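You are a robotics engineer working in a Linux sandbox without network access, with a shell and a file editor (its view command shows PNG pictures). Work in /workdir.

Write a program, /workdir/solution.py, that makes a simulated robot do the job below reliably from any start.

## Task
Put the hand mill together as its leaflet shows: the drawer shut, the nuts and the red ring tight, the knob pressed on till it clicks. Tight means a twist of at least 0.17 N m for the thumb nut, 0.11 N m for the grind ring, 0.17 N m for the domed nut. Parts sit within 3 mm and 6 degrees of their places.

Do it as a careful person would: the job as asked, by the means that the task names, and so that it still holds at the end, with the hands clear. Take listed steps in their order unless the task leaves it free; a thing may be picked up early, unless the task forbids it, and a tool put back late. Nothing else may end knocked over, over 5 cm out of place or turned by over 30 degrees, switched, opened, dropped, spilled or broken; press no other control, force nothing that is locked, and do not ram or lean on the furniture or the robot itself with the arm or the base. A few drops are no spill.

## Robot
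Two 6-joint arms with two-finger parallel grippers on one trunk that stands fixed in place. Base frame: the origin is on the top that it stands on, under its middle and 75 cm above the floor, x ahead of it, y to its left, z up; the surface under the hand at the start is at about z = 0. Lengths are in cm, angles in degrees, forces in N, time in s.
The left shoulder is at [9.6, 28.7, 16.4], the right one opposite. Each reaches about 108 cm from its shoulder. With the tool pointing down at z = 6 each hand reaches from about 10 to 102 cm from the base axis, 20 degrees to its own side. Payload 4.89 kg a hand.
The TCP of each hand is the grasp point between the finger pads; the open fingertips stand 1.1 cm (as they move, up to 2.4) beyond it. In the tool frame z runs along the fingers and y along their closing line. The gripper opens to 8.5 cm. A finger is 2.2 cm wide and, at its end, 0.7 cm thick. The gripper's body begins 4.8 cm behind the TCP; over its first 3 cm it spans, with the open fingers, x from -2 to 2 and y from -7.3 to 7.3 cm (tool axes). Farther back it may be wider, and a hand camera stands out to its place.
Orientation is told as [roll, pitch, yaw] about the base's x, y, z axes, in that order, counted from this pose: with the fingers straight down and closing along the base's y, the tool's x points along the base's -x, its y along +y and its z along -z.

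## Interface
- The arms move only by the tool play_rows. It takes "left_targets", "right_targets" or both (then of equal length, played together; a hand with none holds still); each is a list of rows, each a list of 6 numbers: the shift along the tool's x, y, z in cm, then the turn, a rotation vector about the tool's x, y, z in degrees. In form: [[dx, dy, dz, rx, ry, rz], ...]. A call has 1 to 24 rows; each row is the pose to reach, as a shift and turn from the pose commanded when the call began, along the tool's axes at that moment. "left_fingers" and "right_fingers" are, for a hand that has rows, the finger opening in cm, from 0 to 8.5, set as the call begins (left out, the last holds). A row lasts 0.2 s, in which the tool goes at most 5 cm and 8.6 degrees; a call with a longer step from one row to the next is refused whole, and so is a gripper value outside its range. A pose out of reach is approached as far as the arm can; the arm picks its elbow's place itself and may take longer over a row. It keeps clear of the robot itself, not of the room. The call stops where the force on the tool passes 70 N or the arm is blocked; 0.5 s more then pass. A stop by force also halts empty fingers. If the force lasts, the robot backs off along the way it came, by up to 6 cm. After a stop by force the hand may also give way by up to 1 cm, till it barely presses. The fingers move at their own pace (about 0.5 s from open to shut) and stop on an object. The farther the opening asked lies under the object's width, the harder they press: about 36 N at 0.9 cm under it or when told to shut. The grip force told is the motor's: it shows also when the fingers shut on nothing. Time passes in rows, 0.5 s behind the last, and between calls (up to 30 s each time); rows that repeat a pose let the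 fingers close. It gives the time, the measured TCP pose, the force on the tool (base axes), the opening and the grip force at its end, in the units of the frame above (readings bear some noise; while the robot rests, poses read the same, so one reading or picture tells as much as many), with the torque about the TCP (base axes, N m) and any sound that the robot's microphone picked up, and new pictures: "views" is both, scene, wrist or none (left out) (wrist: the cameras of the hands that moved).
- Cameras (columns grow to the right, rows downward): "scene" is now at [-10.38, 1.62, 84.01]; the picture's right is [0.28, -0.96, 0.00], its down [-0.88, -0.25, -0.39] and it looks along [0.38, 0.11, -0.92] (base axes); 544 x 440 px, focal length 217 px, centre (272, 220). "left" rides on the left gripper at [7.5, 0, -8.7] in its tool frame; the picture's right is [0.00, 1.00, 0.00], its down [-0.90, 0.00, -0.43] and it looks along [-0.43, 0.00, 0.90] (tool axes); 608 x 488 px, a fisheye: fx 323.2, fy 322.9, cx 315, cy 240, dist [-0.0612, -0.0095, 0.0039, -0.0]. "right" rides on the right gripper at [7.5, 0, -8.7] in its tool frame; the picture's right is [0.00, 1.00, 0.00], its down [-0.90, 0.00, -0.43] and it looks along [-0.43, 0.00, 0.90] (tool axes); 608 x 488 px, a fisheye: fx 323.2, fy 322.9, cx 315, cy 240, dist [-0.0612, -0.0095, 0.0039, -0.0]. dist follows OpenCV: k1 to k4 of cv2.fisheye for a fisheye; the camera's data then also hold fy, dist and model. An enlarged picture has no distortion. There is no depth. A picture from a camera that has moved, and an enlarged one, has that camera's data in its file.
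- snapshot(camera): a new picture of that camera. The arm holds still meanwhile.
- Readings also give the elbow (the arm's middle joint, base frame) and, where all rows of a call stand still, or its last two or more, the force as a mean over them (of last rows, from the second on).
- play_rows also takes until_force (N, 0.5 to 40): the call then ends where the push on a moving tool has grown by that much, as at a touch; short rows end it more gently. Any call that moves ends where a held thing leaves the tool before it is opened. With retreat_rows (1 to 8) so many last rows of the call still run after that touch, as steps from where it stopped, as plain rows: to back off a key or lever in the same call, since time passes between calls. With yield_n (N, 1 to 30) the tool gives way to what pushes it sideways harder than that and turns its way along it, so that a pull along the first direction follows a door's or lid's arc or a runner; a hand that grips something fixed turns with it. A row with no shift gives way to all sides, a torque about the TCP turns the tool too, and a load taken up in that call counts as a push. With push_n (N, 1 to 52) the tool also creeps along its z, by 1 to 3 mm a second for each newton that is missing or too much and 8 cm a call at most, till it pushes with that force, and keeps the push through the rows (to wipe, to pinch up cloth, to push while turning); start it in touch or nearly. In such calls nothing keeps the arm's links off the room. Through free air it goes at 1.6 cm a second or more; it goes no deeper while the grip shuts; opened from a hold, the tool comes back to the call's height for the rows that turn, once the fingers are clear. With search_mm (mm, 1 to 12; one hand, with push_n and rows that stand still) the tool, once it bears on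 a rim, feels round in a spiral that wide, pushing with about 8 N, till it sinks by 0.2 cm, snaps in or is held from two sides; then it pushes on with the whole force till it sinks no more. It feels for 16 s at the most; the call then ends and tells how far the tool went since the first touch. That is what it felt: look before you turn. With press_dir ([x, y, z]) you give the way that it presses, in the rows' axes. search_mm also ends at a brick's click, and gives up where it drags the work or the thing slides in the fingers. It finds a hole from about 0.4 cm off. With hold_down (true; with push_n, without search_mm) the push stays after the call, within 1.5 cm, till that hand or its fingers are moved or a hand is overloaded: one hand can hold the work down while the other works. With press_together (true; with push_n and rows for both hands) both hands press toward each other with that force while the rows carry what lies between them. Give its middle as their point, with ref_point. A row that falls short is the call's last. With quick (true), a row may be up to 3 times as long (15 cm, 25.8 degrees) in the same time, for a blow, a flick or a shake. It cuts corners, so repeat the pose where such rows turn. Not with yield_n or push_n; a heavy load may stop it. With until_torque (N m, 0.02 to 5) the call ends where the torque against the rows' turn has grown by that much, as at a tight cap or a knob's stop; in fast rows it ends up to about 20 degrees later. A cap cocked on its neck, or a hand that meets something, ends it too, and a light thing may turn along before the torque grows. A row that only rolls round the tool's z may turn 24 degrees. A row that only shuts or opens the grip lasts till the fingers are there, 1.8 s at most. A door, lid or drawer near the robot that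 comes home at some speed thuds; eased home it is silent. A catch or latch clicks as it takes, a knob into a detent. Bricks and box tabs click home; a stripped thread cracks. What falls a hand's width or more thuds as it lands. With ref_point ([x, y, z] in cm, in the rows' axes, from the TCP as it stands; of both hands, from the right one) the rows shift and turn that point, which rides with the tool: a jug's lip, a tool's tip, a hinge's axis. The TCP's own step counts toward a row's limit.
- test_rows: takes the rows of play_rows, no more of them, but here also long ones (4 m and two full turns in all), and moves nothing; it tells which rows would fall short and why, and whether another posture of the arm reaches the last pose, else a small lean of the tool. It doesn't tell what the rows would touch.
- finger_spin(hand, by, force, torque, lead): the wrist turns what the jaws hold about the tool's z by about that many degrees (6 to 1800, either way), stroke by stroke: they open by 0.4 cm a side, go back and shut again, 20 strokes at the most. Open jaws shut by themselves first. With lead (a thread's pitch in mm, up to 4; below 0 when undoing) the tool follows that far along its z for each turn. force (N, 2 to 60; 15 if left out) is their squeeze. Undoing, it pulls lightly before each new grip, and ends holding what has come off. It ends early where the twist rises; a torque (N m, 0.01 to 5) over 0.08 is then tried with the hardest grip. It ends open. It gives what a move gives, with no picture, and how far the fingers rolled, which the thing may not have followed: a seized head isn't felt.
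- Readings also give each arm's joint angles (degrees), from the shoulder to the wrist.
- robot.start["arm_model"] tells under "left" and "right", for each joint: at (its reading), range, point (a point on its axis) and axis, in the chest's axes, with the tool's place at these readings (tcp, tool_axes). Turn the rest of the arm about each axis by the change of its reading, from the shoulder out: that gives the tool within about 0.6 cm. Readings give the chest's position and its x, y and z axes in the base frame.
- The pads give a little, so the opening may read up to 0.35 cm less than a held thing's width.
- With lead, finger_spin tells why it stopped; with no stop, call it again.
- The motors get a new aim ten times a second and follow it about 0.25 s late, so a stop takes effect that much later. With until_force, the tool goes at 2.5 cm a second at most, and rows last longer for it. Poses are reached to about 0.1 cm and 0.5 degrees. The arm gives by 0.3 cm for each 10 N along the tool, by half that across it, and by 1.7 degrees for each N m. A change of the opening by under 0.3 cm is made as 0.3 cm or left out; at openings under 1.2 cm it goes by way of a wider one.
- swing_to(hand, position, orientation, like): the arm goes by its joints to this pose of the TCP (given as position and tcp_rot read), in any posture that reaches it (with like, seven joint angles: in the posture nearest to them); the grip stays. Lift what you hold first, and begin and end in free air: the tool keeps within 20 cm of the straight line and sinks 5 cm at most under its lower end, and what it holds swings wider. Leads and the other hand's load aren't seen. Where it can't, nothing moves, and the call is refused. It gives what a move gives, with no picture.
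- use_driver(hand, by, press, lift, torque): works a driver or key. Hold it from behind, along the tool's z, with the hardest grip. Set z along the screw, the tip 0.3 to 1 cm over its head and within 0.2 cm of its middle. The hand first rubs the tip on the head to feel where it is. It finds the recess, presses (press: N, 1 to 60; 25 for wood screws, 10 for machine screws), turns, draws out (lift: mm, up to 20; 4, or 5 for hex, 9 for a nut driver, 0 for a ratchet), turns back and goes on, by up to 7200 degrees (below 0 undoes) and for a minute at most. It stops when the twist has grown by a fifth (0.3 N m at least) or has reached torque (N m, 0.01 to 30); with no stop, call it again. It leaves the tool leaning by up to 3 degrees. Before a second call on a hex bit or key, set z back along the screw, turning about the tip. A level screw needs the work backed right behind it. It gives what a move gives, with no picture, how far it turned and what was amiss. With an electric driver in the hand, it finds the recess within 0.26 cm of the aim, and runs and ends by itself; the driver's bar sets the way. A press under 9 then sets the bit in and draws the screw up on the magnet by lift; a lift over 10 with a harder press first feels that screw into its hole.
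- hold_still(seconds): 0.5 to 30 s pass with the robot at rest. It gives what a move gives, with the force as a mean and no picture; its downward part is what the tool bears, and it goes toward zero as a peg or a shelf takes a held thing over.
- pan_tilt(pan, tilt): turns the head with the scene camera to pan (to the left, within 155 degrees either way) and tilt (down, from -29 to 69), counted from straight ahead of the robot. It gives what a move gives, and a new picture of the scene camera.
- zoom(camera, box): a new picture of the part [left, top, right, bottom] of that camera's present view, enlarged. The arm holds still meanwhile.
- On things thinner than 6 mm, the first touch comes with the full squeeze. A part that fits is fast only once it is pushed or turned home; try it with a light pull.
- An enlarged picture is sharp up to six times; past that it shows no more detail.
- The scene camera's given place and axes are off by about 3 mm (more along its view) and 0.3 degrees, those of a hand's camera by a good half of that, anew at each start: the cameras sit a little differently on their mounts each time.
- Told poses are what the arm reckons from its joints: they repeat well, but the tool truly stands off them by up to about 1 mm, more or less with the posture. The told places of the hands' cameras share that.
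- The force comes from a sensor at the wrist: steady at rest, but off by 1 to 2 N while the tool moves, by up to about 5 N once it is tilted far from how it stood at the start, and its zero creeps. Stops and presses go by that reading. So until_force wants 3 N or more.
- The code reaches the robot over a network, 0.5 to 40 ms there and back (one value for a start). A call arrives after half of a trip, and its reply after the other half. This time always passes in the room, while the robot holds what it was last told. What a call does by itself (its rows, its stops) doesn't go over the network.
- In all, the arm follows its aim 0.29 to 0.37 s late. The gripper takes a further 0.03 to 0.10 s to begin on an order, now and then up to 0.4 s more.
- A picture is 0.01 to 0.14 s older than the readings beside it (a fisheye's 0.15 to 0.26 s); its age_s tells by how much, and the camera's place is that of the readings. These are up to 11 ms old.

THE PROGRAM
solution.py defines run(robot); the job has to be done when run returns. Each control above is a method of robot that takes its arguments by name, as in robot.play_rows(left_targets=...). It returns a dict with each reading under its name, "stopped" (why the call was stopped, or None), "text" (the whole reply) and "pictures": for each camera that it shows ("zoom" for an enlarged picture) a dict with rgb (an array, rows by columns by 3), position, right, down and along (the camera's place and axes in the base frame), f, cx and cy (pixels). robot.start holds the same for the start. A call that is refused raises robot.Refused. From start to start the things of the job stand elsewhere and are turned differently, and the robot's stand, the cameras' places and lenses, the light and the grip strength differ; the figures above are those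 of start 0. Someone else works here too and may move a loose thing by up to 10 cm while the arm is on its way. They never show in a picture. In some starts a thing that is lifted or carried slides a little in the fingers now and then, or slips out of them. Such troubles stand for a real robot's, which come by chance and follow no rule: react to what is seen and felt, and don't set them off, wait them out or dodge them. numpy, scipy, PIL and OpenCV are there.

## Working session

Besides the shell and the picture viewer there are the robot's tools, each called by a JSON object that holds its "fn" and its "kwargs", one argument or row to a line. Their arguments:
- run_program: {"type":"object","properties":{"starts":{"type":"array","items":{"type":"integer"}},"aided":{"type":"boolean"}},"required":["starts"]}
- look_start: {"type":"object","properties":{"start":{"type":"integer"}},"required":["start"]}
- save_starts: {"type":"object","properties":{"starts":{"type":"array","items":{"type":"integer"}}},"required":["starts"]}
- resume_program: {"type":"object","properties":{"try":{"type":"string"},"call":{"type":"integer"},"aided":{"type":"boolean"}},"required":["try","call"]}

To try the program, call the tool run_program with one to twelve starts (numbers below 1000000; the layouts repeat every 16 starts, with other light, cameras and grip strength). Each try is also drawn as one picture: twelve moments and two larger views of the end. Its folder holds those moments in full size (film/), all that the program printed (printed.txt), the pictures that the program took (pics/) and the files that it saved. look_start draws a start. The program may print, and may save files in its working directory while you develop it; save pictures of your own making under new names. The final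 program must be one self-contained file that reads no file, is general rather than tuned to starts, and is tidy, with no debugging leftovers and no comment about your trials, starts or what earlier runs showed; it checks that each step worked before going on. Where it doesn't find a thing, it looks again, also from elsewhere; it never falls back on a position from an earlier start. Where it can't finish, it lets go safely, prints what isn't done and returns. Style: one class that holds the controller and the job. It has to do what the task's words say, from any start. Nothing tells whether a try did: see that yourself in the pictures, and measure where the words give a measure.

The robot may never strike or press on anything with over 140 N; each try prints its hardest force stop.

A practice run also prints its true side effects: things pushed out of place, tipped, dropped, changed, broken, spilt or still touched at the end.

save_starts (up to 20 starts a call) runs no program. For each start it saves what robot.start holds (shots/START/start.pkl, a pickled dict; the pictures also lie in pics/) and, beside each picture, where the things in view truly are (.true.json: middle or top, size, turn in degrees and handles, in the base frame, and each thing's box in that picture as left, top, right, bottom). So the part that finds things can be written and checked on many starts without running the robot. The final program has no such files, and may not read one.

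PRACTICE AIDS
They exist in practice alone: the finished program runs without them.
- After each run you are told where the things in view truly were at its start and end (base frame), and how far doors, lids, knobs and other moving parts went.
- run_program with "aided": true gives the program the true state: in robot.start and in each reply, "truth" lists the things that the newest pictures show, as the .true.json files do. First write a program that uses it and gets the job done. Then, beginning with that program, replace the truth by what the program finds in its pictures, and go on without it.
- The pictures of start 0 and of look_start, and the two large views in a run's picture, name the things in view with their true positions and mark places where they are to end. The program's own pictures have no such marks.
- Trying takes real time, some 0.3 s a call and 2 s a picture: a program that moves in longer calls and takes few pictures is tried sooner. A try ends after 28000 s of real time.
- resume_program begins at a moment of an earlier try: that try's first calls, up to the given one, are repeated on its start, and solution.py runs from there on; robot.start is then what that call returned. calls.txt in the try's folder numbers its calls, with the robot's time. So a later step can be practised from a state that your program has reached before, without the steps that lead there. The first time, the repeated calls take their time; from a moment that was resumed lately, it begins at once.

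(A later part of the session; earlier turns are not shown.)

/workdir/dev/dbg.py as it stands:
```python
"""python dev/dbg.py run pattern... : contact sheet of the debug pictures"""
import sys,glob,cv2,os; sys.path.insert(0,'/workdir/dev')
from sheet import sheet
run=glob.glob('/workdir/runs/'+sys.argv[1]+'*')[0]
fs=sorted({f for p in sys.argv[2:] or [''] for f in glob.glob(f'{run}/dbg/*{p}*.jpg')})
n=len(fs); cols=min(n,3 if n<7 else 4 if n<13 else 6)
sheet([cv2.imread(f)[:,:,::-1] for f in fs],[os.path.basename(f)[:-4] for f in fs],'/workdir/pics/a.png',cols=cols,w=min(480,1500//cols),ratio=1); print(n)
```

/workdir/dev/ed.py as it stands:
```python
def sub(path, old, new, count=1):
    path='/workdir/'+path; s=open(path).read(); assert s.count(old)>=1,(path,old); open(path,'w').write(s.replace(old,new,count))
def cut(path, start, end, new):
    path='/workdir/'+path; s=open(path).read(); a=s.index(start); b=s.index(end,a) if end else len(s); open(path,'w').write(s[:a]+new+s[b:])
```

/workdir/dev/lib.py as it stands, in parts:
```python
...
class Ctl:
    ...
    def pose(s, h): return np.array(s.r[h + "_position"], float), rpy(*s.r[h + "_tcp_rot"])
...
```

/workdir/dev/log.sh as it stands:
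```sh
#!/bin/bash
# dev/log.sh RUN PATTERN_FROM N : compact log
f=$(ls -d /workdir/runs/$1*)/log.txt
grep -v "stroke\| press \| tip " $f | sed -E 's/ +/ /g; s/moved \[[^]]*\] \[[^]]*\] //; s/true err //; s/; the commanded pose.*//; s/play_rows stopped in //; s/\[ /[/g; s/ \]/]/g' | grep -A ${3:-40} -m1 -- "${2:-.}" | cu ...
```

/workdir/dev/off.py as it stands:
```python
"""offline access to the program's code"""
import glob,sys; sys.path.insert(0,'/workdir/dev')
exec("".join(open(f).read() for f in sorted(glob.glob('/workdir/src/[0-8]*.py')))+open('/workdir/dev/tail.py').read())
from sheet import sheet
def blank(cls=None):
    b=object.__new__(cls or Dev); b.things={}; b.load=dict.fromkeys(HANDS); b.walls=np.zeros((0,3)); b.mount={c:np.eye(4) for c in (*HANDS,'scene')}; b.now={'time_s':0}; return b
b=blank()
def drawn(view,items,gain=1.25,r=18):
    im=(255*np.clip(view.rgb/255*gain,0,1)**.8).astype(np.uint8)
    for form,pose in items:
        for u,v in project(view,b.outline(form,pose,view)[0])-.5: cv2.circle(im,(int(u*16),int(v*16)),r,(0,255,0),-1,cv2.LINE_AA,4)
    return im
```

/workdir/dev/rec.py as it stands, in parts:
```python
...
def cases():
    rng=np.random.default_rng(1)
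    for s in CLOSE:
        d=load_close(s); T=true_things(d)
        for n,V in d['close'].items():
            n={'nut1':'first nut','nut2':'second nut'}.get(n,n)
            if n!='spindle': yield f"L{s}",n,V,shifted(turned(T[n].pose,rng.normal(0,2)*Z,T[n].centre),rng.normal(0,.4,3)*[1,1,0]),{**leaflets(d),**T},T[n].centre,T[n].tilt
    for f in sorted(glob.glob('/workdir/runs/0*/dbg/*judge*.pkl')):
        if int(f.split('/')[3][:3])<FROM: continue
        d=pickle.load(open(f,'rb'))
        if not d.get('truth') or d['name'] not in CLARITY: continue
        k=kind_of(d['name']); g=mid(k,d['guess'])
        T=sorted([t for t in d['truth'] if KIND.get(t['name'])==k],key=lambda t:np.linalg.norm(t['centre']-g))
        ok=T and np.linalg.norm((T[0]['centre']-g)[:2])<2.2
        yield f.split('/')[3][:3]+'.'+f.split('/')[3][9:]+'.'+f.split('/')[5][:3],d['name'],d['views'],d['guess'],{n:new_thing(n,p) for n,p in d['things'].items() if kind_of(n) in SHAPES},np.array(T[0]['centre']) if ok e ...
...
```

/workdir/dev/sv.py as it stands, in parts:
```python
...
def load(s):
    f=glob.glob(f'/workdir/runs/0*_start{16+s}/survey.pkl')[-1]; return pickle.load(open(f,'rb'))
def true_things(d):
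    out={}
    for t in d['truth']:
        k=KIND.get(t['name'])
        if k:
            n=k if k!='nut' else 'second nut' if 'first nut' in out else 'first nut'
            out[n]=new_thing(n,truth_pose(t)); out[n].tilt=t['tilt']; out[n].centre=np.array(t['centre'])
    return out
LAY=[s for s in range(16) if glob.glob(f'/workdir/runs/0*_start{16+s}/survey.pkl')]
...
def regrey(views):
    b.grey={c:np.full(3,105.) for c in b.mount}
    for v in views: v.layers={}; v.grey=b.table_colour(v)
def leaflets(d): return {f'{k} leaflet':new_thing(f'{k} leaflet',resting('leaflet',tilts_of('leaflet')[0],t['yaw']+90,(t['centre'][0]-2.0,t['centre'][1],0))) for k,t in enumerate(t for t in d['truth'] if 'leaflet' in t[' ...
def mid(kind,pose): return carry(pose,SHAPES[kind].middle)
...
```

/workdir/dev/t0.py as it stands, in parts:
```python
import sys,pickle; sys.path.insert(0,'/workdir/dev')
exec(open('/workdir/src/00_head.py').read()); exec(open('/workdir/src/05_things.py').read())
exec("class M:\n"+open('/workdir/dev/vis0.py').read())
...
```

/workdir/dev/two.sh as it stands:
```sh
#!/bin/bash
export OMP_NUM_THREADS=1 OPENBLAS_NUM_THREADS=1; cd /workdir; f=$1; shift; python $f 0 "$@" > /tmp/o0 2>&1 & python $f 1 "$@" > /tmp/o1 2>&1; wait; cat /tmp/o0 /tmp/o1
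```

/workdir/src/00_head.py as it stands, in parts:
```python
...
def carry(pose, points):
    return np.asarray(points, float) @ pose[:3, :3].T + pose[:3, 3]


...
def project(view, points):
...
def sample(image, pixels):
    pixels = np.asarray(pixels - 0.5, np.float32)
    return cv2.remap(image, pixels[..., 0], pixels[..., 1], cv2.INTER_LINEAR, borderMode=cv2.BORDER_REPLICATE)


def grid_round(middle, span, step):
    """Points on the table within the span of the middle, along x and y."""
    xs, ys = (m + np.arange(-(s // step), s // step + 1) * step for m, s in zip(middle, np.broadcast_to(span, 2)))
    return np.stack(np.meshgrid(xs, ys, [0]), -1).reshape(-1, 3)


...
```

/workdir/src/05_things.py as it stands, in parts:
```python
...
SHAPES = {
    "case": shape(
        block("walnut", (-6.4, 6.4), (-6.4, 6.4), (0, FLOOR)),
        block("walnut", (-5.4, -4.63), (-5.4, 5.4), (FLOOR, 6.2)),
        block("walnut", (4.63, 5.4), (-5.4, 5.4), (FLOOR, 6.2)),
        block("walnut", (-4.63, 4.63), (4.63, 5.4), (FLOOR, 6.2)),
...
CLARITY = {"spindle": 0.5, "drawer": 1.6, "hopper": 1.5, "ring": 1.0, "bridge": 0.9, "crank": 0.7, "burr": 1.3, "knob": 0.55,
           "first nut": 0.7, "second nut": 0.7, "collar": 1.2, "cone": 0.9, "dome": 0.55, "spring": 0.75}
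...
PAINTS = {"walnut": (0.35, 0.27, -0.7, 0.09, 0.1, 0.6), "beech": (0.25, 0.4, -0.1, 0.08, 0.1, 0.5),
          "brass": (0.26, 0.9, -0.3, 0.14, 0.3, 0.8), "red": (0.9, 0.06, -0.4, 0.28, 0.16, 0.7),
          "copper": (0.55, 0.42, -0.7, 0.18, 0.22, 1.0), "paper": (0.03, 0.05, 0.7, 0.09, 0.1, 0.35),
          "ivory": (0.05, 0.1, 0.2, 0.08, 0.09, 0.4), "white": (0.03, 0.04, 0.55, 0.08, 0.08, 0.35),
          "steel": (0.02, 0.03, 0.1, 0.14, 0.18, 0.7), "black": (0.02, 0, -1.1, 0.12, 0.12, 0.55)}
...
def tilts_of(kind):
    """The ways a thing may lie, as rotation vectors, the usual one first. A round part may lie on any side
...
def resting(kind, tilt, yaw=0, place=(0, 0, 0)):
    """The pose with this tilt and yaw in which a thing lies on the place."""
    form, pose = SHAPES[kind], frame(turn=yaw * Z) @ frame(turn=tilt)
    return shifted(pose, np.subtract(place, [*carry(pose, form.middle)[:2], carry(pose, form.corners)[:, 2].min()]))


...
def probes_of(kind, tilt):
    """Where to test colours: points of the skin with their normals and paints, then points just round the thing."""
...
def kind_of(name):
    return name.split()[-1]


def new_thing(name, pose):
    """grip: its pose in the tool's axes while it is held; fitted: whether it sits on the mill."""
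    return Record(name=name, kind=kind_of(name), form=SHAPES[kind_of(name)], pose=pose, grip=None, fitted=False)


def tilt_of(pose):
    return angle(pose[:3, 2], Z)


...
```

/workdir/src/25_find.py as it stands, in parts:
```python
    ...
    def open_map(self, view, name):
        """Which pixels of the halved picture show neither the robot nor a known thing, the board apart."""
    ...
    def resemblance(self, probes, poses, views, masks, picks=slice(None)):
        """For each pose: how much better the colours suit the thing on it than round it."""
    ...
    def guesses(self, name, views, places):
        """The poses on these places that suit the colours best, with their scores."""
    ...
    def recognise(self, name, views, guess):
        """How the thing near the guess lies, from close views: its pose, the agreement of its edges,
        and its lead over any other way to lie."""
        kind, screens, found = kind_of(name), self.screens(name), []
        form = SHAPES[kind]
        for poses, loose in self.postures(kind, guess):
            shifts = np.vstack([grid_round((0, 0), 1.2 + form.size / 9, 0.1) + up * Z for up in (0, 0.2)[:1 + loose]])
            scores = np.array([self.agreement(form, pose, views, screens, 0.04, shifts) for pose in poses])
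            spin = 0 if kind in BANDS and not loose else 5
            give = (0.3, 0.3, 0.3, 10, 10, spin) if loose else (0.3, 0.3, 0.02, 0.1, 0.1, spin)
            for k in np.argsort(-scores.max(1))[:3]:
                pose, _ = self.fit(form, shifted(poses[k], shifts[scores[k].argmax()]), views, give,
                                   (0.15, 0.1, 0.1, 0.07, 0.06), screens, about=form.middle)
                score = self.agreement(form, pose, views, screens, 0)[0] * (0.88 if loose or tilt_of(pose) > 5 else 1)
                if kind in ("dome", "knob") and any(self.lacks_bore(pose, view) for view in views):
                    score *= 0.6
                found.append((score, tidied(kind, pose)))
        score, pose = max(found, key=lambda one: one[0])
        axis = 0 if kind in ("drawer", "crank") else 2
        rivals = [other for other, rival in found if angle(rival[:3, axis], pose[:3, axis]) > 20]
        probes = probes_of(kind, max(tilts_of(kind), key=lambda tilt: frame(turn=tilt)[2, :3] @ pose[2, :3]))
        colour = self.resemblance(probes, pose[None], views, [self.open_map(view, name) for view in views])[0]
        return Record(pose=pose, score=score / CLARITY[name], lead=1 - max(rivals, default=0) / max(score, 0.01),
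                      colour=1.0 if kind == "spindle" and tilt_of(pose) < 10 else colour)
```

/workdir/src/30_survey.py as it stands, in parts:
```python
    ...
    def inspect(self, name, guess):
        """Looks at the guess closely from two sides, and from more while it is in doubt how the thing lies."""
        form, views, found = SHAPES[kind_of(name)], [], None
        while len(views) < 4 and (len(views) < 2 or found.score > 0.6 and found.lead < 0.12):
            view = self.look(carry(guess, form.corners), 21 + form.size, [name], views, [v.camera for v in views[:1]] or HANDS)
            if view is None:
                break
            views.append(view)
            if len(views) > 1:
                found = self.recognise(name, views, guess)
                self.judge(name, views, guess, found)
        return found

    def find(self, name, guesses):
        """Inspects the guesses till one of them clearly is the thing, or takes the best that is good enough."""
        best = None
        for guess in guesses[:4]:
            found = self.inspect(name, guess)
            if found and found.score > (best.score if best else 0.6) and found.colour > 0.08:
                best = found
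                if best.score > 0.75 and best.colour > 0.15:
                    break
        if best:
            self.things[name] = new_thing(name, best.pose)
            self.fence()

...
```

```bash
cd /workdir; sed -i "s/if n!='spindle': yield/if n not in('spindle','case'): yield/" dev/rec.py; time dev/two.sh dev/rec.py
```

```text
weak L4 collar tilt 0/0 score 1.19 lead 0.67 col 0.08 [-0.01 -0.09  0.  ]
weak L6 cone tilt 0/0 score 1.15 lead 0.53 col 0.09 [ 0.05 -0.01 -0.01]
weak 031.14.149 knob tilt 0/0 score 0.99 lead 0.34 col -0.00 [ 0.   -0.12 -0.01]
weak 031.14.161 first nut tilt 90/90 score 1.00 lead 0.57 col 0.00 [-0.01 -0.14 -0.06]
weak 031.14.167 second nut tilt 90/90 score 1.03 lead 0.57 col 0.00 [-0.02 -0.14 -0.04]
weak 036.11.068 collar tilt 0/0 score 1.12 lead 0.55 col 0.06 [-0.05 -0.01 -0.02]
BAD 036.11.254 dome tilt 65/90 score 0.29 lead 0.07 col 0.31 [ 0.49 -0.34  0.1 ]
BAD 036.8.056 first nut tilt 6/0 score 1.07 lead 0.37 col 0.37 [-0.01  0.07  0.03]
nut 12 score [1.   1.08] lead [0.37 0.52]
collar 12 score [1.1  1.18] lead [0.53 0.59]
crank 5 score [1.07 1.1 ] lead [0.26 0.36]
knob 6 score [0.89 1.1 ] lead [0.33 0.34]
spring 4 score [1.15 1.22] lead [0.15 0.23]
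bridge 8 score [0.98 1.22] lead [0.39 0.62]
hopper 11 score [1.01 1.08] lead [0.51 0.61]
ring 7 score [0.91 1.14] lead [0.36 0.37]
dome 17 score [0.29 0.99] lead [0.07 0.56]
drawer 8 score [1.03 1.16] lead [0.2  0.43]
cone 6 score [0.89 1.02] lead [0.48 0.55]
burr 6 score [0.8  1.04] lead [0.4  0.45]
spring junk 0.45/0.31 0.57/-0.01
spindle 5 score [0.74 0.83] lead [1. 1.]
spindle junk 0.24/0.27
hopper junk -0.03/-0.01
collar junk 0.19/-0.00 0.21/0.00
cone junk 0.03/-0.08
dome junk 0.21/0.13 0.02/-0.06 0.22/0.12 0.07/-0.02 0.28/0.05 0.01/-0.05 0.18/0.08 0.46/0.00
2.6s each
weak L4 cone tilt 0/0 score 1.07 lead 0.65 col 0.11 [-0.07 -0.1  -0.02]
weak 031.14.158 first nut tilt 0/0 score 1.02 lead 0.49 col -0.00 [-0.01 -0.14  0.  ]
weak 031.14.164 second nut tilt 0/0 score 0.98 lead 0.49 col -0.00 [-0.02 -0.13 -0.  ]
weak 031.14.170 collar tilt 0/0 score 1.14 lead 0.58 col 0.00 [ 0.05 -0.13 -0.01]
weak 031.14.182 cone tilt 0/0 score 1.01 lead 0.72 col 0.00 [-0.   -0.12 -0.  ]
weak 036.11.077 dome tilt 0/0 score 0.59 lead 0.30 col 0.30 [-0.07 -0.01 -0.05]
weak 036.8.065 cone tilt 38/38 score 0.84 lead 0.59 col 0.11 [0.02 0.11 0.06]
dome 22 score [0.59 0.99] lead [0.26 0.44]
ring 7 score [0.92 1.08] lead [0.38 0.41]
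nut 18 score [0.98 1.15] lead [0.44 0.51]
cone 9 score [0.84 1.01] lead [0.54 0.65]
drawer 7 score [1.05 1.19] lead [0.22 1.  ]
burr 8 score [0.97 1.09] lead [0.38 0.43]
crank 9 score [1.04 1.19] lead [0.33 0.76]
knob 8 score [0.81 1.09] lead [0.26 0.39]
spring 9 score [1.12 1.34] lead [0.21 0.39]
bridge 6 score [1.1  1.19] lead [0.56 0.67]
collar 3 score [1.13 1.14] lead [0.58 0.62]
hopper 3 score [1.05 1.07] lead [0.5  0.62]
spindle 2 score [0.82 0.85] lead [1. 1.]
spring junk 0.38/0.14 0.65/0.01
spindle junk 0.24/0.10
hopper junk 0.20/-0.01
crank junk 0.35/-0.15
collar junk 0.36/-0.07 0.13/0.02
cone junk 0.19/-0.02
dome junk -0.05/-0.04 0.27/0.35 0.30/-0.04 0.08/-0.15 0.27/-0.08 0.01/-0.00 0.58/0.00 -0.03/-0.06 0.35/-0.10
2.7s each
real	5m49.262s
user	10m58.507s
sys	0m3.159s
```

```bash
cd /workdir; grep -h "judge collar\|judge cone" runs/036_start*/log.txt | cut -c1-150; python dev/dbg.py 036_start11 066_ 067_ ; cat > dev/t23.py <<'EOF'
__name__='x'; exec(open('/workdir/dev/rec.py').read())
ims=[];labs=[]
for tag,n,V,g,things,c,tilt in cases():
    k=kind_of(n)
    if c is None or k not in('collar','cone') or tag.startswith('031.14'): continue
    b.things=things; pose=resting(k,(0,0,0),0,(c[0],c[1],c[2]-SHAPES[k].middle[2])); out=[]
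    if tilt%180>3: continue
    pr=probes_of(k,tilts_of(k)[0])
    for v in V[:2]:
        P=carry(pose,pr.points[pr.on&(pr.normals[:,2]>.5)]); col=np.median(np.log((sample(v.rgb,project(v,P)[None])[0]+2.)/(v.grey+2)),0)
        out.append(np.array([col[0]-col[1],col[1]-col[2],col.mean()]))
    print(tag,n,f"{b.resemblance(pr,pose[None],V,[b.open_map(v,n) for v in V])[0]:.2f}",*out,V[0].grey)
EOF
python dev/t23.py
```

```text
#113 314s/165 judge collar 2 l [17.58 -11.24 1.37 y-115.6 t0.0] score 1.20 lead 0.63 colour 0.12 | true err [0.02 0.03 0.02] yaw -64 tilt 0
#118 329s/173 judge collar 2 l [23.91 -37.37 -0.00 y-162.9 t0.0] score 0.32 lead 0.26 colour 0.20 | true err [-6.31 26.17  1.39] yaw -64 tilt 0
#123 344s/181 judge collar 2 l [17.55 -11.21 1.37 y-58.1 t0.0] score 1.12 lead 0.53 colour 0.06 | true err [0.05 0.01 0.02] yaw -64 tilt 0
#128 358s/188 judge collar 2 l [10.36 53.38 0.98 y-89.9 t71.7] score 0.24 lead 0.29 colour 0.03 | true err [  7.63 -64.58   0.69] yaw -64 tilt 0
#134 376s/196 judge cone 2 l [26.05 3.37 0.01 y-114.6 t0.0] score 1.01 lead 0.74 colour 0.19 | true err [ 0.05  0.03 -0.01] yaw -115 tilt 0
#107 285s/163 judge collar 2 l [41.82 39.80 0.00 y127.3 t0.0] score 1.18 lead 0.66 colour 0.26 | true err [ 0.08  0.   -0.01] yaw -175 tilt 0
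#112 298s/169 judge cone 2 l [48.00 41.09 -0.01 y-137.4 t0.0] score 0.98 lead 0.77 colour 0.20 | true err [-0.    0.01  0.01] yaw 31 tilt 0
#101 262s/147 judge collar 2 l [47.75 -1.84 -0.02 y-163.4 t0.0] score 1.18 lead 0.55 colour 0.48 | true err [0.05 0.04 0.01] yaw 101 tilt 0
#108 286s/159 judge cone 2 r [43.87 -25.64 0.85 y84.5 t37.8] score 0.84 lead 0.61 colour 0.11 | true err [-0.02 -0.11 -0.06] yaw -144 tilt 38
#115 308s/168 judge cone 2 l [33.83 47.85 -0.01 y-76.8 t0.0] score 0.74 lead 0.62 colour -0.00 | true err [ 10.57 -73.65   0.61] yaw -144 tilt 38
#119 316s/174 judge cone 2 l [14.92 54.11 1.06 y178.3 t47.7] score 0.09 lead 1.12 colour -0.02 | true err [ 29.46 -80.57  -0.16] yaw -144 tilt 38
#123 325s/179 judge cone 2 l [39.95 50.88 1.19 y-1.0 t99.7] score 0.22 lead 0.03 colour -0.00 | true err [  4.47 -75.79   0.46] yaw -144 tilt 38
#258 653s/377 judge cone 2 r [24.27 17.89 0.02 y-8.4 t0.0] score 1.01 lead 0.70 colour 0.15 | true err [ 0.03 -0.09 -0.02] yaw -130 tilt 0
2
L3 collar 0.35 [0.02 0.03 0.17] [0.02 0.04 0.48] [106. 106. 114.]
L3 cone 0.32 [0.02 0.07 0.14] [0.02 0.07 0.16] [106. 106. 114.]
L4 collar 0.08 [-0.    0.02 -0.06] [-0.02  0.01 -0.17] [107. 117. 130.]
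L4 cone 0.13 [ 0.02  0.05 -0.2 ] [ 0.01  0.07 -0.13] [107. 117. 130.]
L6 collar 0.15 [-0.04 -0.03  0.14] [-0.02 -0.01  0.16] [105. 105. 105.]
L6 cone 0.09 [-0.03 -0.01  0.08] [-0.02 -0.02  0.21] [105. 105. 105.]
L8 collar 0.29 [0.   0.01 0.19] [0.01 0.03 0.26] [87. 87. 87.]
L10 collar 0.21 [0.01 0.02 0.02] [0.   0.02 0.2 ] [129. 126. 125.]
L12 collar 0.30 [0.05 0.06 0.35] [0.05 0.06 0.21] [106. 120. 133.]
L12 cone 0.53 [0.07 0.1  0.49] [0.07 0.1  0.3 ] [106. 120. 133.]
L14 cone 0.27 [0.01 0.05 0.09] [0.04 0.07 0.19] [106. 112. 116.]
L14 collar 0.24 [-0.    0.03  0.09] [0.03 0.01 0.22] [106. 112. 116.]
L15 collar 0.23 [0.02 0.   0.1 ] [0.01 0.03 0.2 ] [131. 137. 144.]
L15 cone 0.32 [0.04 0.06 0.25] [0.05 0.07 0.36] [132. 132. 133.]
031.0.058 collar 0.29 [0.02 0.02 0.16] [0.03 0.03 0.48] [ 95. 100. 113.]
031.0.061 cone 0.32 [0.07 0.1  0.48] [0.07 0.11 0.47] [ 95. 100. 113.]
035.0.062 collar 0.31 [-0.01  0.04  0.21] [0.01 0.05 0.48] [100. 105. 118.]
035.0.065 cone 0.31 [0.07 0.09 0.44] [0.06 0.1  0.46] [100. 105. 118.]
036.11.062 collar 0.13 [-0.04 -0.02  0.03] [-0.01 -0.02  0.1 ] [102. 124. 140.]
036.11.068 collar 0.06 [-0.01 -0.03 -0.25] [-0.04 -0.03  0.05] [102. 124. 140.]
036.11.074 cone 0.19 [0.02 0.05 0.14] [0.01 0.02 0.09] [102. 124. 140.]
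036.12.064 collar 0.26 [0.03 0.03 0.11] [0.03 0.03 0.18] [133. 135. 135.]
036.12.067 cone 0.19 [0.05 0.09 0.09] [ 0.06  0.08 -0.06] [133. 135. 135.]
036.8.062 collar 0.52 [0.02 0.06 0.48] [0.03 0.05 0.47] [108. 110. 116.]
036.8.134 cone 0.16 [ 0.02  0.07 -0.16] [ 0.02  0.06 -0.03] [137. 142. 148.]
```

```bash
cd /workdir; for f in t13 t14 t16 t17; do echo "== $f"; head -c 1500 dev/$f.py; echo; done; ls runs/*/dbg/*tiles.pkl | cut -d/ -f2 | uniq -c
```

```text
== t13
exec(open('/workdir/dev/sv.py').read())
ims=[];names=[]
for s in map(int,sys.argv[1].split(',')):
    d=load(s); T=true_things(d); regrey(d['start']+d['wide']+d['scene']+d['hand'])
    b.things={**leaflets(d),**{k:t for k,t in T.items() if k not in ('dome','spring')}}
    V=sorted(d['hand'],key=lambda v:-sum(b.in_sight(v,T[n].centre[None]*1.,[])[0]*v.f[0]/np.linalg.norm(v.pose[:3,3]-T[n].centre) for n in('dome','spring')))[:2]
    for v in V:
        m=b.paint_maps(v)[list(PAINTS).index('steel')].astype(float); k=b.open_map(v,'dome')[1:-1,1:-1]
        im=(np.dstack([m*k,m*k,m*.5+.15*(1-k)]).clip(0,1)*255).astype(np.uint8); im=cv2.resize(im,None,fx=2,fy=2); o=v.rgb.copy()
        for n in('dome','spring'):
            for i in(im,o): cv2.circle(i,project(v,T[n].centre).astype(int).tolist(),26,(0,255,0),1)
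        ims+=[o,im]; names+=[s,'']
sheet(ims,names,'/workdir/pics/a.png',cols=4,w=450,ratio=1)

== t14
exec(open('/workdir/dev/sv.py').read())
D={s:load(s) for s in LAY}
for P in [(6,.05,14,.08),(6,.1,14,.06),(10,.05,14,.06),(6,.1,20,.06),(10,.1,14,.04),(4,.1,14,.1)][int(sys.argv[1])::2]:
  res={n:[] for n in ('dome','spring','cone')}
  for s in LAY:
    d=D[s]; T=true_things(d); regrey(d['start']+d['wide']+d['scene']+d['hand']); by=T['board'].pose[1,3]
    for n in res:
        b.things={**leaflets(d),**{k:t for k,t in T.items() if k!=n and (n!='cone' or k not in res)}}
        G=b.guesses(n,n,d['hand'],grid_round((28,by+25),(34,50),.4),8)
        e=[np.linalg.norm(mid(n,p)[:2]-T[n].centre[:2])<1.6 for _,p in G]
        res[n].append(f"{max([g[0] for g,o in zip(G,e) if o],default=0)*100:.0f}/{max([g[0] for g,o in zip(G,e) if not o],default=0)*100:.0f}")
  print(P); [print('  ',n,*r,flush=True) for n,r in res.items()]

== t16
exec(open('/workdir/dev/sv.py').read())
for s in LAY[int(sys.argv[1])::2]:
    d=load(s); regrey(d['start']+d['wide']); T={t['name']:t for t in d['truth']}; b.things={}; b.say=lambda *a:None; out=[f"L{s}"]; t0=time.time()
    for name, middle, span, tn in (("case", (32, 15), (34, 45),"mill case"), ("board", (32, 0), (34, 45),"mill parts board"), ("leaflet", (62, 15), (18, 30),"hand mill leaflet")):
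        p=b.candidates(name,d['wide'],[middle],span)
        if not p: out.append(name+" MISS"); continue
        b.things[name]=new_thing(name,p[0]); c=mid(name,p[0]); out.append(f"{name} {(c-T[tn]['centre'])[:2]+[2.0*(name=='leaflet'),0]} {wrap(yaw_of(p[0])-T[tn]['yaw']-90*(name=='leaflet')):.0f}")
    print(*out,f"{time.time()-t0:.0f}s",flush=True)

== t17
exec(open('/workdir/dev/sv.py').read())
d=load(0); regrey(d['start']+d['wide']+d['hand']); b.things={}; b.say=lambda *a:None
p=b.candidates('leaflet',d['wide'],[(62,15)],(18,30))[0]; F=SHAPES['leaflet']; t=[x for x in leaflets(d).values() if abs(x.pose[1,3]-13)<3][0].pose
V=d['wide'][:2]+d['hand'][1:4]
q,sh=b.fit(F,p,d['wide']+d['hand'],(1,1,1,.1,4,3),(1,.6,.4,.3,.2)); print(show(p),show(t),show(q),sh,carry(q,F.corners).min(0),carry(q,F.corners).max(0))
sheet([drawn(v,[(F,t)],r=24) for v in V],list('abcde'),'pics/a.png',cols=3,w=500,ratio=.9)

      2 031_start0
      2 031_start14
      1 035_start0
     21 036_start11
      1 036_start12
      2 036_start8
```

```bash
cd /workdir; cat > dev/t24.py <<'EOF'
exec(open('/workdir/dev/sv.py').read())
b.say=lambda *a:None
if os.environ.get('NEW'): PAINTS.update(eval(os.environ['NEW']))
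res={n:[] for n in ('collar','cone','dome','spring')}; order=list(CLARITY)
for s in LAY[int(sys.argv[1])::2]:
    d=load(s); T=true_things(d); regrey(d['start']+d['wide']+d['scene']+d['hand']); by=T['board'].pose[1,3]
    own=min(leaflets(d).values(),key=lambda t:abs(t.pose[1,3]-by-25)); b.right_edge=by-17
    for n in res:
        b.things={'leaflet':new_thing('leaflet',own.pose),**{k:t for k,t in T.items() if k not in order[order.index(n):]}}
        G=b.guesses(n,d['hand'],grid_round((28,by+25),(34,50),.4))
        e=[np.linalg.norm(mid(n,p)[:2]-T[n].centre[:2])<1.6 for _,p in G]
        res[n].append(f"{max([g[0] for g,o in zip(G,e) if o],default=0)*100:.0f}/{max([g[0] for g,o in zip(G,e) if not o],default=0)*100:.0f}")
[print('  ',n,*r,flush=True) for n,r in res.items()]
EOF
dev/two.sh dev/t24.py; echo; NEW='dict(white=(0.02,0.03,0.35,0.08,0.08,0.55),ivory=(0.04,0.08,0.2,0.08,0.09,0.5))' dev/two.sh dev/t24.py
```

```text
   collar 34/32 31/12 35/13 34/24 33/21 28/21 34/16 28/18
   cone 35/22 33/18 35/18 40/24 40/15 28/25 37/24 44/27
   dome 34/38 44/34 33/30 33/32 34/37 42/30 35/35 28/33
   spring 27/32 44/27 40/31 33/36 40/33 39/29 37/34 35/30
   collar 16/25 32/13 35/20 43/14 28/12 33/14 34/22
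   cone 31/26 27/19 36/28 38/17 24/22 36/22 22/22
   dome 41/31 35/34 37/27 52/45 41/36 35/29 59/30
   spring 0/33 32/30 37/25 40/42 48/34 22/32 50/31

   collar 33/28 41/14 32/20 45/34 35/34 28/25 42/23 35/22
   cone 36/26 35/20 39/20 46/29 47/20 29/26 41/28 50/29
   dome 34/38 44/34 33/30 33/32 34/37 42/30 35/35 28/33
   spring 27/32 44/27 40/31 33/36 40/33 39/29 37/34 35/30
   collar 17/44 35/25 33/18 40/21 27/25 35/17 37/38
   cone 34/28 33/21 40/29 42/22 24/25 42/27 21/31
   dome 41/31 35/34 37/27 52/45 41/36 35/29 59/30
   spring 0/33 32/30 37/25 40/42 48/34 22/32 50/31
```

```bash
cd /workdir; python - <<'EOF'
import sys; sys.path.insert(0,'/workdir/dev')
from ed import *
sub('src/05_things.py','"ivory": (0.05, 0.1, 0.2, 0.08, 0.09, 0.4), "white": (0.03, 0.04, 0.55, 0.08, 0.08, 0.35)','"ivory": (0.04, 0.08, 0.2, 0.08, 0.09, 0.5), "white": (0.02, 0.03, 0.45, 0.08, 0.08, 0.5)')
sub('src/25_find.py','''        return Record(pose=pose, score=score / CLARITY[name], lead=1 - max(rivals, default=0) / max(score, 0.01),
                      colour=1.0 if kind == "spindle" and tilt_of(pose) < 10 else colour)
''','''        if kind == "spindle" and tilt_of(pose) < 10:
            colour = 0.4
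        return Record(pose=pose, credit=score / CLARITY[name] * max(colour, 0) ** 0.25,
                      score=score / CLARITY[name], colour=colour,  # dev
                      lead=1 - max(rivals, default=0) / max(score, 0.01))
''')
sub('src/25_find.py','its pose, the agreement of its edges,\n        and its lead','its pose, how well edges and colours bear\n        that out, and its lead')
sub('src/30_survey.py','(len(views) < 2 or found.score > 0.6 and found.lead < 0.12)','(len(views) < 2 or found.credit > 0.36 and (found.lead < 0.12 or found.credit < 0.48))')
sub('src/30_survey.py','''            if found and found.score > (best.score if best else 0.6) and found.colour > 0.08:
                best = found
                if best.score > 0.75 and best.colour > 0.15:
''','''            if found and found.credit > (best.credit if best else 0.42):
                best = found
                if best.credit > 0.5:
''')
EOF
dev/log.sh 036_start8 "STEP 3" 36 220
```

```text
#185 519s/316 STEP 3 put the drawer in
#185 519s/321 plan drawer right lean 0 [23.86 27.28 5.26 y-121.7 t180.0] [41.32 14.60 6.41 y-95.4 t180.0]
#187 526s/323 last look drawer [18.76 27.27 -0.02 y148.0 t0.0] share 0.80 | [0.07 -0.03 0.03] yaw 148 tilt 0
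#193 535s/325 in hand drawer [18.75 27.40 6.35 y148.3 t2.1] share 0.46 | [0.12 -0.1 -0.27] yaw 148 tilt 4
#195 537s/327 mill case [36.24 6.98 -0.01 y174.6 t0.0] share 0.73 | [0.06 0.02 0.05] yaw 175 tilt 0
#197 539s/328 in hand drawer [37.35 19.02 1.11 y174.6 t0.1] share 0.50 | [0.17 -0.12 -0.2] yaw 175 tilt 4
#199 542s/329 drawer in [41.91, 20.59, 6.35] [-0.2, 1.9, 84.2] F [0.0, -0.7, -0.8] T [0.1, -0.04, 0.01] o 0.39 40.3 stopped in row 5 (right hand): the force on the tool changed by as much as was asked
#200 544s/330 drawer in [41.75, 19.34, 6.37] [0.0, 2.0, 84.3] F [0.4, -1.1, -1.0] T [0.16, 0.04, 0.0] o 0.39 40.5 stopped in row 7 (right hand): the force on the tool changed by as much as was asked
#201 545s/331 drawer in [41.74, 18.93, 6.44] [0.0, 1.8, 84.3] F [0.2, -1.0, -0.5] T [0.16, -0.01, 0.0] o 0.39 39.9 stopped in row 4 (right hand): the force on the tool changed by as much as was asked
#202 549s/332 drawer in [41.33, 14.75, 6.31] [0.3, 2.4, 84.3] F [0.1, -0.3, -0.8] T [0.06, 0.04, -0.02] o 0.39 40.4
#204 553s/333 STEP 4 shut the drawer
#207 562s/335 mill case [36.12 6.35 0.04 y174.0 t0.0] share 0.71 | [-0.02 -0.05 -0.] yaw 174 tilt 0
#208 562s/336 drawer gap drawer [36.81 12.89 1.02 y174.0 t0.0] share 0.35 | [-0. -0.29 -0.21] yaw 175 tilt 13
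#211 571s/339 pushed [37.39, 18.13, 4.8] [-0.1, -19.8, -95.9] F [-0.5, 0.3, 3.9] T [-0.11, -0.04, 0.01] o 0.0 33.7 stopped in row 9 (right hand): the force on the tool changed by as much as was asked
#214 575s/341 mill case [36.03 5.42 0.04 y173.9 t0.0] share 0.58 | [0.07 -0.03 0.] yaw 174 tilt 0
#215 575s/342 drawer gap drawer [36.64 11.07 1.02 y173.9 t0.0] share 0.76 | [-0.03 -0.07 -0.01] yaw 174 tilt 0
#218 586s/345 pushed [36.95, 14.0, 4.61] [-0.2, -19.8, -95.9] F [-0.5, 4.2, 0.0] T [0.05, -0.08, 0.0] o 0.0 33.9
#221 590s/347 mill case [36.02 5.29 0.05 y173.7 t0.0] share 0.61 | [0.08 -0.09 -0.01] yaw 174 tilt 0
#222 590s/348 drawer gap drawer [36.05 5.57 1.03 y173.7 t0.0] share 0.33 | [0.05 -0.06 -0.02] yaw 174 tilt 0
#222 590s/348 STEP 5 put the spindle in
#222 590s/349 plan spindle right lean 0 cost 0.0 [40.33 -22.58 10.92 y118.5 t180.0] [36.02 5.29 15.96 y143.7 t180.0]
#224 594s/350 last look spindle [40.30 -22.60 0.40 y73.5 t0.1] share 0.64 | [0.09 -0.11 -0.] yaw -94 tilt 0
#230 603s/353 in hand spindle [40.35 -22.59 6.93 y-61.8 t0.2] share 0.60 | [0.06 -0.13 -0.03] yaw -94 tilt 0
#232 606s/355 mill case [36.01 5.32 0.07 y173.7 t0.0] share 0.79 | [0.09 -0.12 -0.03] yaw 174 tilt 0
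#233 606s/356 in hand spindle [38.36 3.65 11.50 y-36.1 t0.4] share 0.68 | [0. -0.13 0.] yaw -68 tilt 0
#237 612s/358 lowered spindle 0.72 [36.02, 5.33, 16.73] [-0.1, 0.0, -36.2] F [0.4, -0.5, -1.2] T [-0.03, 0.04, 0.01] o 1.01 43.7
#239 615s/359 lowered spindle -0.06 [35.98, 5.29, 15.95] [0.1, 0.0, -36.2] F [0.4, -2.0, 0.0] T [-0.07, -0.05, 0.01] o 1.01 44.2
#241 618s/360 STEP 6 put the cone in
#241 618s/361 shift cone right 0 [45.51 -25.80 2.98 y155.7 t142.2] [24.30 17.79 2.69 y180.0 t180.0]
#243 622s/363 last look cone [43.90 -25.65 0.85 y84.5 t37.8] share 0.65 | [-0.05 -0.1 -0.06] yaw -144 tilt 38
#249 631s/366 in hand cone [43.92 -25.55 7.34 y-24.3 t37.9] share 0.65 | [0.03 -0.09 -0.05] yaw -145 tilt 37
#258 653s/377 judge cone 2 r [24.27 17.89 0.02 y-8.4 t0.0] score 1.01 lead 0.70 colour 0.15 | [0.03 -0.09 -0.02] yaw -130 tilt 0
#258 653s/379 plan cone left lean 30 cost 1.525 [24.53 17.22 2.81 y111.6 t150.0] [35.93 4.60 9.96 y83.7 t150.0]
#262 671s/383 last look cone [24.30 17.79 0.02 y-8.4 t0.0] share 0.67 | [-0. 0.01 -0.02] yaw -130 tilt 0
#268 679s/387 in hand cone [24.27 17.81 6.50 y-68.5 t0.2] share 0.48 | [0.03 -0. 0.] yaw -130 tilt 0
#270 683s/389 mill case [36.02 5.22 -0.00 y173.9 t0.0] share 0.84 | [-0.02 -0.02 0.04] yaw 174 tilt 0
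#271 683s/390 in hand cone [35.16 -3.63 20.20 y-96.1 t0.2] share 0.56 | [0.04 0.03 -0.1] yaw -158 tilt 0
```

```bash
cd /workdir; grep -h "drawer" runs/035_start0/printed.txt runs/036_start11/log.txt runs/036_start12/log.txt | grep -v "candid\|judge\|spot" | sed -E 's/ +/ /g' | cut -c1-210; python dev/dbg.py 036_start8 in_hand_drawer drawer_gap
```

```text
#145 397s/226 STEP 3 put the drawer in
#145 397s/230 plan drawer left lean 0 [17.72 15.98 4.86 y14.3 t180.0] [24.03 13.89 5.93 y-179.5 t180.0]
#149 436s/240 last look drawer [13.87 19.48 -0.01 y104.3 t0.0] share 0.74 moved [-0.06 0.01 -0.02] [ 0.03 -0. -0.06] | true err [ 0.16 -0. 0.02] yaw 104 tilt 0
#155 445s/244 in hand drawer [13.81 19.52 6.52 y104.0 t0.5] share 0.71 moved [ 0.09 -0.02 -0.01] [ 0.04 -0.34 0.09] | true err [ 0.1 -0.03 -0.01] yaw 104 tilt 0
#160 456s/252 in hand drawer [20.10 9.48 1.05 y-89.1 t0.2] share 0.72 moved [-0. 0.01 0.04] [-0.04 -0.13 0.06] | true err [0. 0.03 0.06] yaw -89 tilt 0
#162 462s/255 drawer in [24.16, 13.89, 6.04] [-0.1, 0.4, 1.0] F [-1.3, 0.9, -0.9] T [-0.1, -0.17, -0.01] o 0.4 32.1
#164 466s/256 STEP 4 shut the drawer
#167 468s/259 drawer gap drawer [26.95 9.56 1.02 y-89.4 t0.0] share 0.50 moved [ 0.05 0.01 -0.16] [ 0.1 0.07 -0.29] | true err [-0.05 0.05 -0.01] yaw -89 tilt 0
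#174 481s/267 drawer gap drawer [31.95 9.65 1.02 y-89.3 t0.0] share 0.31 moved [ 0. 0. -0.] [0. 0. 0.] | true err [-0.05 -0.04 -0.01] yaw -89 tilt 0
#626 1415s/1006 STEP 19 see that the drawer is shut
#629 1420s/1010 drawer gap drawer [31.52 10.29 1.00 y-98.4 t0.0] share 0.18 moved [-0. 0. 0.] [ 0. -0. -0.] | true err [-0.03 -0.02 0.01] yaw -99 tilt 0
#193 549s/306 STEP 3 put the drawer in
#193 549s/308 plan drawer left lean 0 [-4.89 15.94 4.80 y95.3 t179.9] [25.10 8.63 6.01 y178.0 t180.0]
#196 562s/311 last look drawer [-0.31 13.55 -0.07 y-174.6 t0.1] share 0.74 moved [ 0.02 0.01 -0.02] [-0.01 -0.01 0.11] | true err [-0. 0.05 0.09] yaw -175 tilt 0
#202 570s/314 in hand drawer [-0.41 13.59 6.41 y-174.2 t0.3] share 0.74 moved [ 0.05 0.01 -0.01] [-0.02 -0.19 -0.25] | true err [-0. 0.11 0. ] yaw -174 tilt 0
#206 580s/319 in hand drawer [21.20 12.91 1.02 y-91.9 t0.2] share 0.72 moved [ 0. -0.01 0.02] [ 0.04 0.02 -0.04] | true err [-0. -0.05 0.09] yaw -92 tilt 1
#208 583s/321 drawer in [20.07, 8.7, 5.97] [0.0, 0.2, -2.2] F [0.4, 0.5, -0.1] T [-0.12, 0.09, -0.02] o 0.42 33.9 stopped in row 8 (left hand): the force on the tool changed by as much as was asked; the command
#209 587s/322 drawer in [25.15, 8.55, 6.06] [0.0, 0.2, -2.1] F [0.3, 0.5, -0.6] T [-0.05, 0.04, 0.01] o 0.42 34.9
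#211 590s/323 STEP 4 shut the drawer
#214 592s/325 drawer gap drawer [27.93 12.71 0.97 y-91.0 t0.0] share 0.65 moved [-0.07 -0. -0.15] [ 0.03 -0.02 0.04] | true err [-0.03 0.08 0.04] yaw -92 tilt 0
#221 606s/331 drawer gap drawer [33.16 12.70 0.99 y-90.9 t0.0] share 0.37 moved [0. 0. 0.] [ 0. 0. -0.] | true err [ 0.04 -0.01 0.02] yaw -91 tilt 0
Stopped because the dome is nowhere to be seen. Not done: screw the domed nut tight; press the knob on; set the crank along the bridge; see that the drawer is shut.
#194 557s/538 STEP 3 put the drawer in
#194 557s/544 plan drawer left lean 0 [29.15 47.82 5.18 y-161.5 t179.9] [36.13 38.34 6.36 y-80.1 t180.0]
#196 591s/553 last look drawer [25.02 50.93 -0.06 y108.5 t0.1] share 0.78 moved [-0.1 -0.1 0. ] [-0.01 0.01 0.06] | true err [ 0.13 -0.02 0.07] yaw 108 tilt 0
#202 600s/557 in hand drawer [24.97 50.92 6.43 y108.8 t0.2] share 0.73 moved [-0.06 0.01 0.02] [ 0.02 -0.16 -0.01] | true err [ 0.17 -0.01 0.08] yaw 109 tilt 0
#206 606s/564 in hand drawer [31.30 41.76 1.11 y-170.2 t0.2] share 0.76 moved [-0.02 -0. 0.03] [ 0.05 0.03 -0.07] | true err [0.06 0.05 0. ] yaw -170 tilt 1
#208 610s/567 drawer in [35.71, 41.96, 6.38] [0.1, 0.2, 99.4] F [0.2, 0.8, -1.2] T [-0.09, 0.0, -0.02] o 0.39 40.8 stopped in row 13 (left hand): the force on the tool changed by as much as was asked; the comma
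#209 612s/568 drawer in [36.02, 39.85, 6.34] [-0.3, 0.2, 99.7] F [0.7, 0.7, -0.6] T [-0.14, 0.07, 0.0] o 0.39 40.0 stopped in row 10 (left hand): the force on the tool changed by as much as was asked; the comma
#210 614s/570 drawer in [36.44, 38.58, 6.38] [0.4, 0.4, 99.2] F [-0.1, 2.7, 2.5] T [-0.23, 0.07, -0.03] o 0.39 40.4
#212 618s/571 STEP 4 shut the drawer
trying again: there is no room to push the drawer
trying again: there is no room to push the drawer
trying again: there is no room to push the drawer
trying again: there is no room to push the drawer
Stopped because there is no room to push the drawer. Not done: shut the drawer; put the spindle in; put the cone in; put the burr in; put the hopper in; put the bridge in; screw the first nut tight; screw the s
6
```

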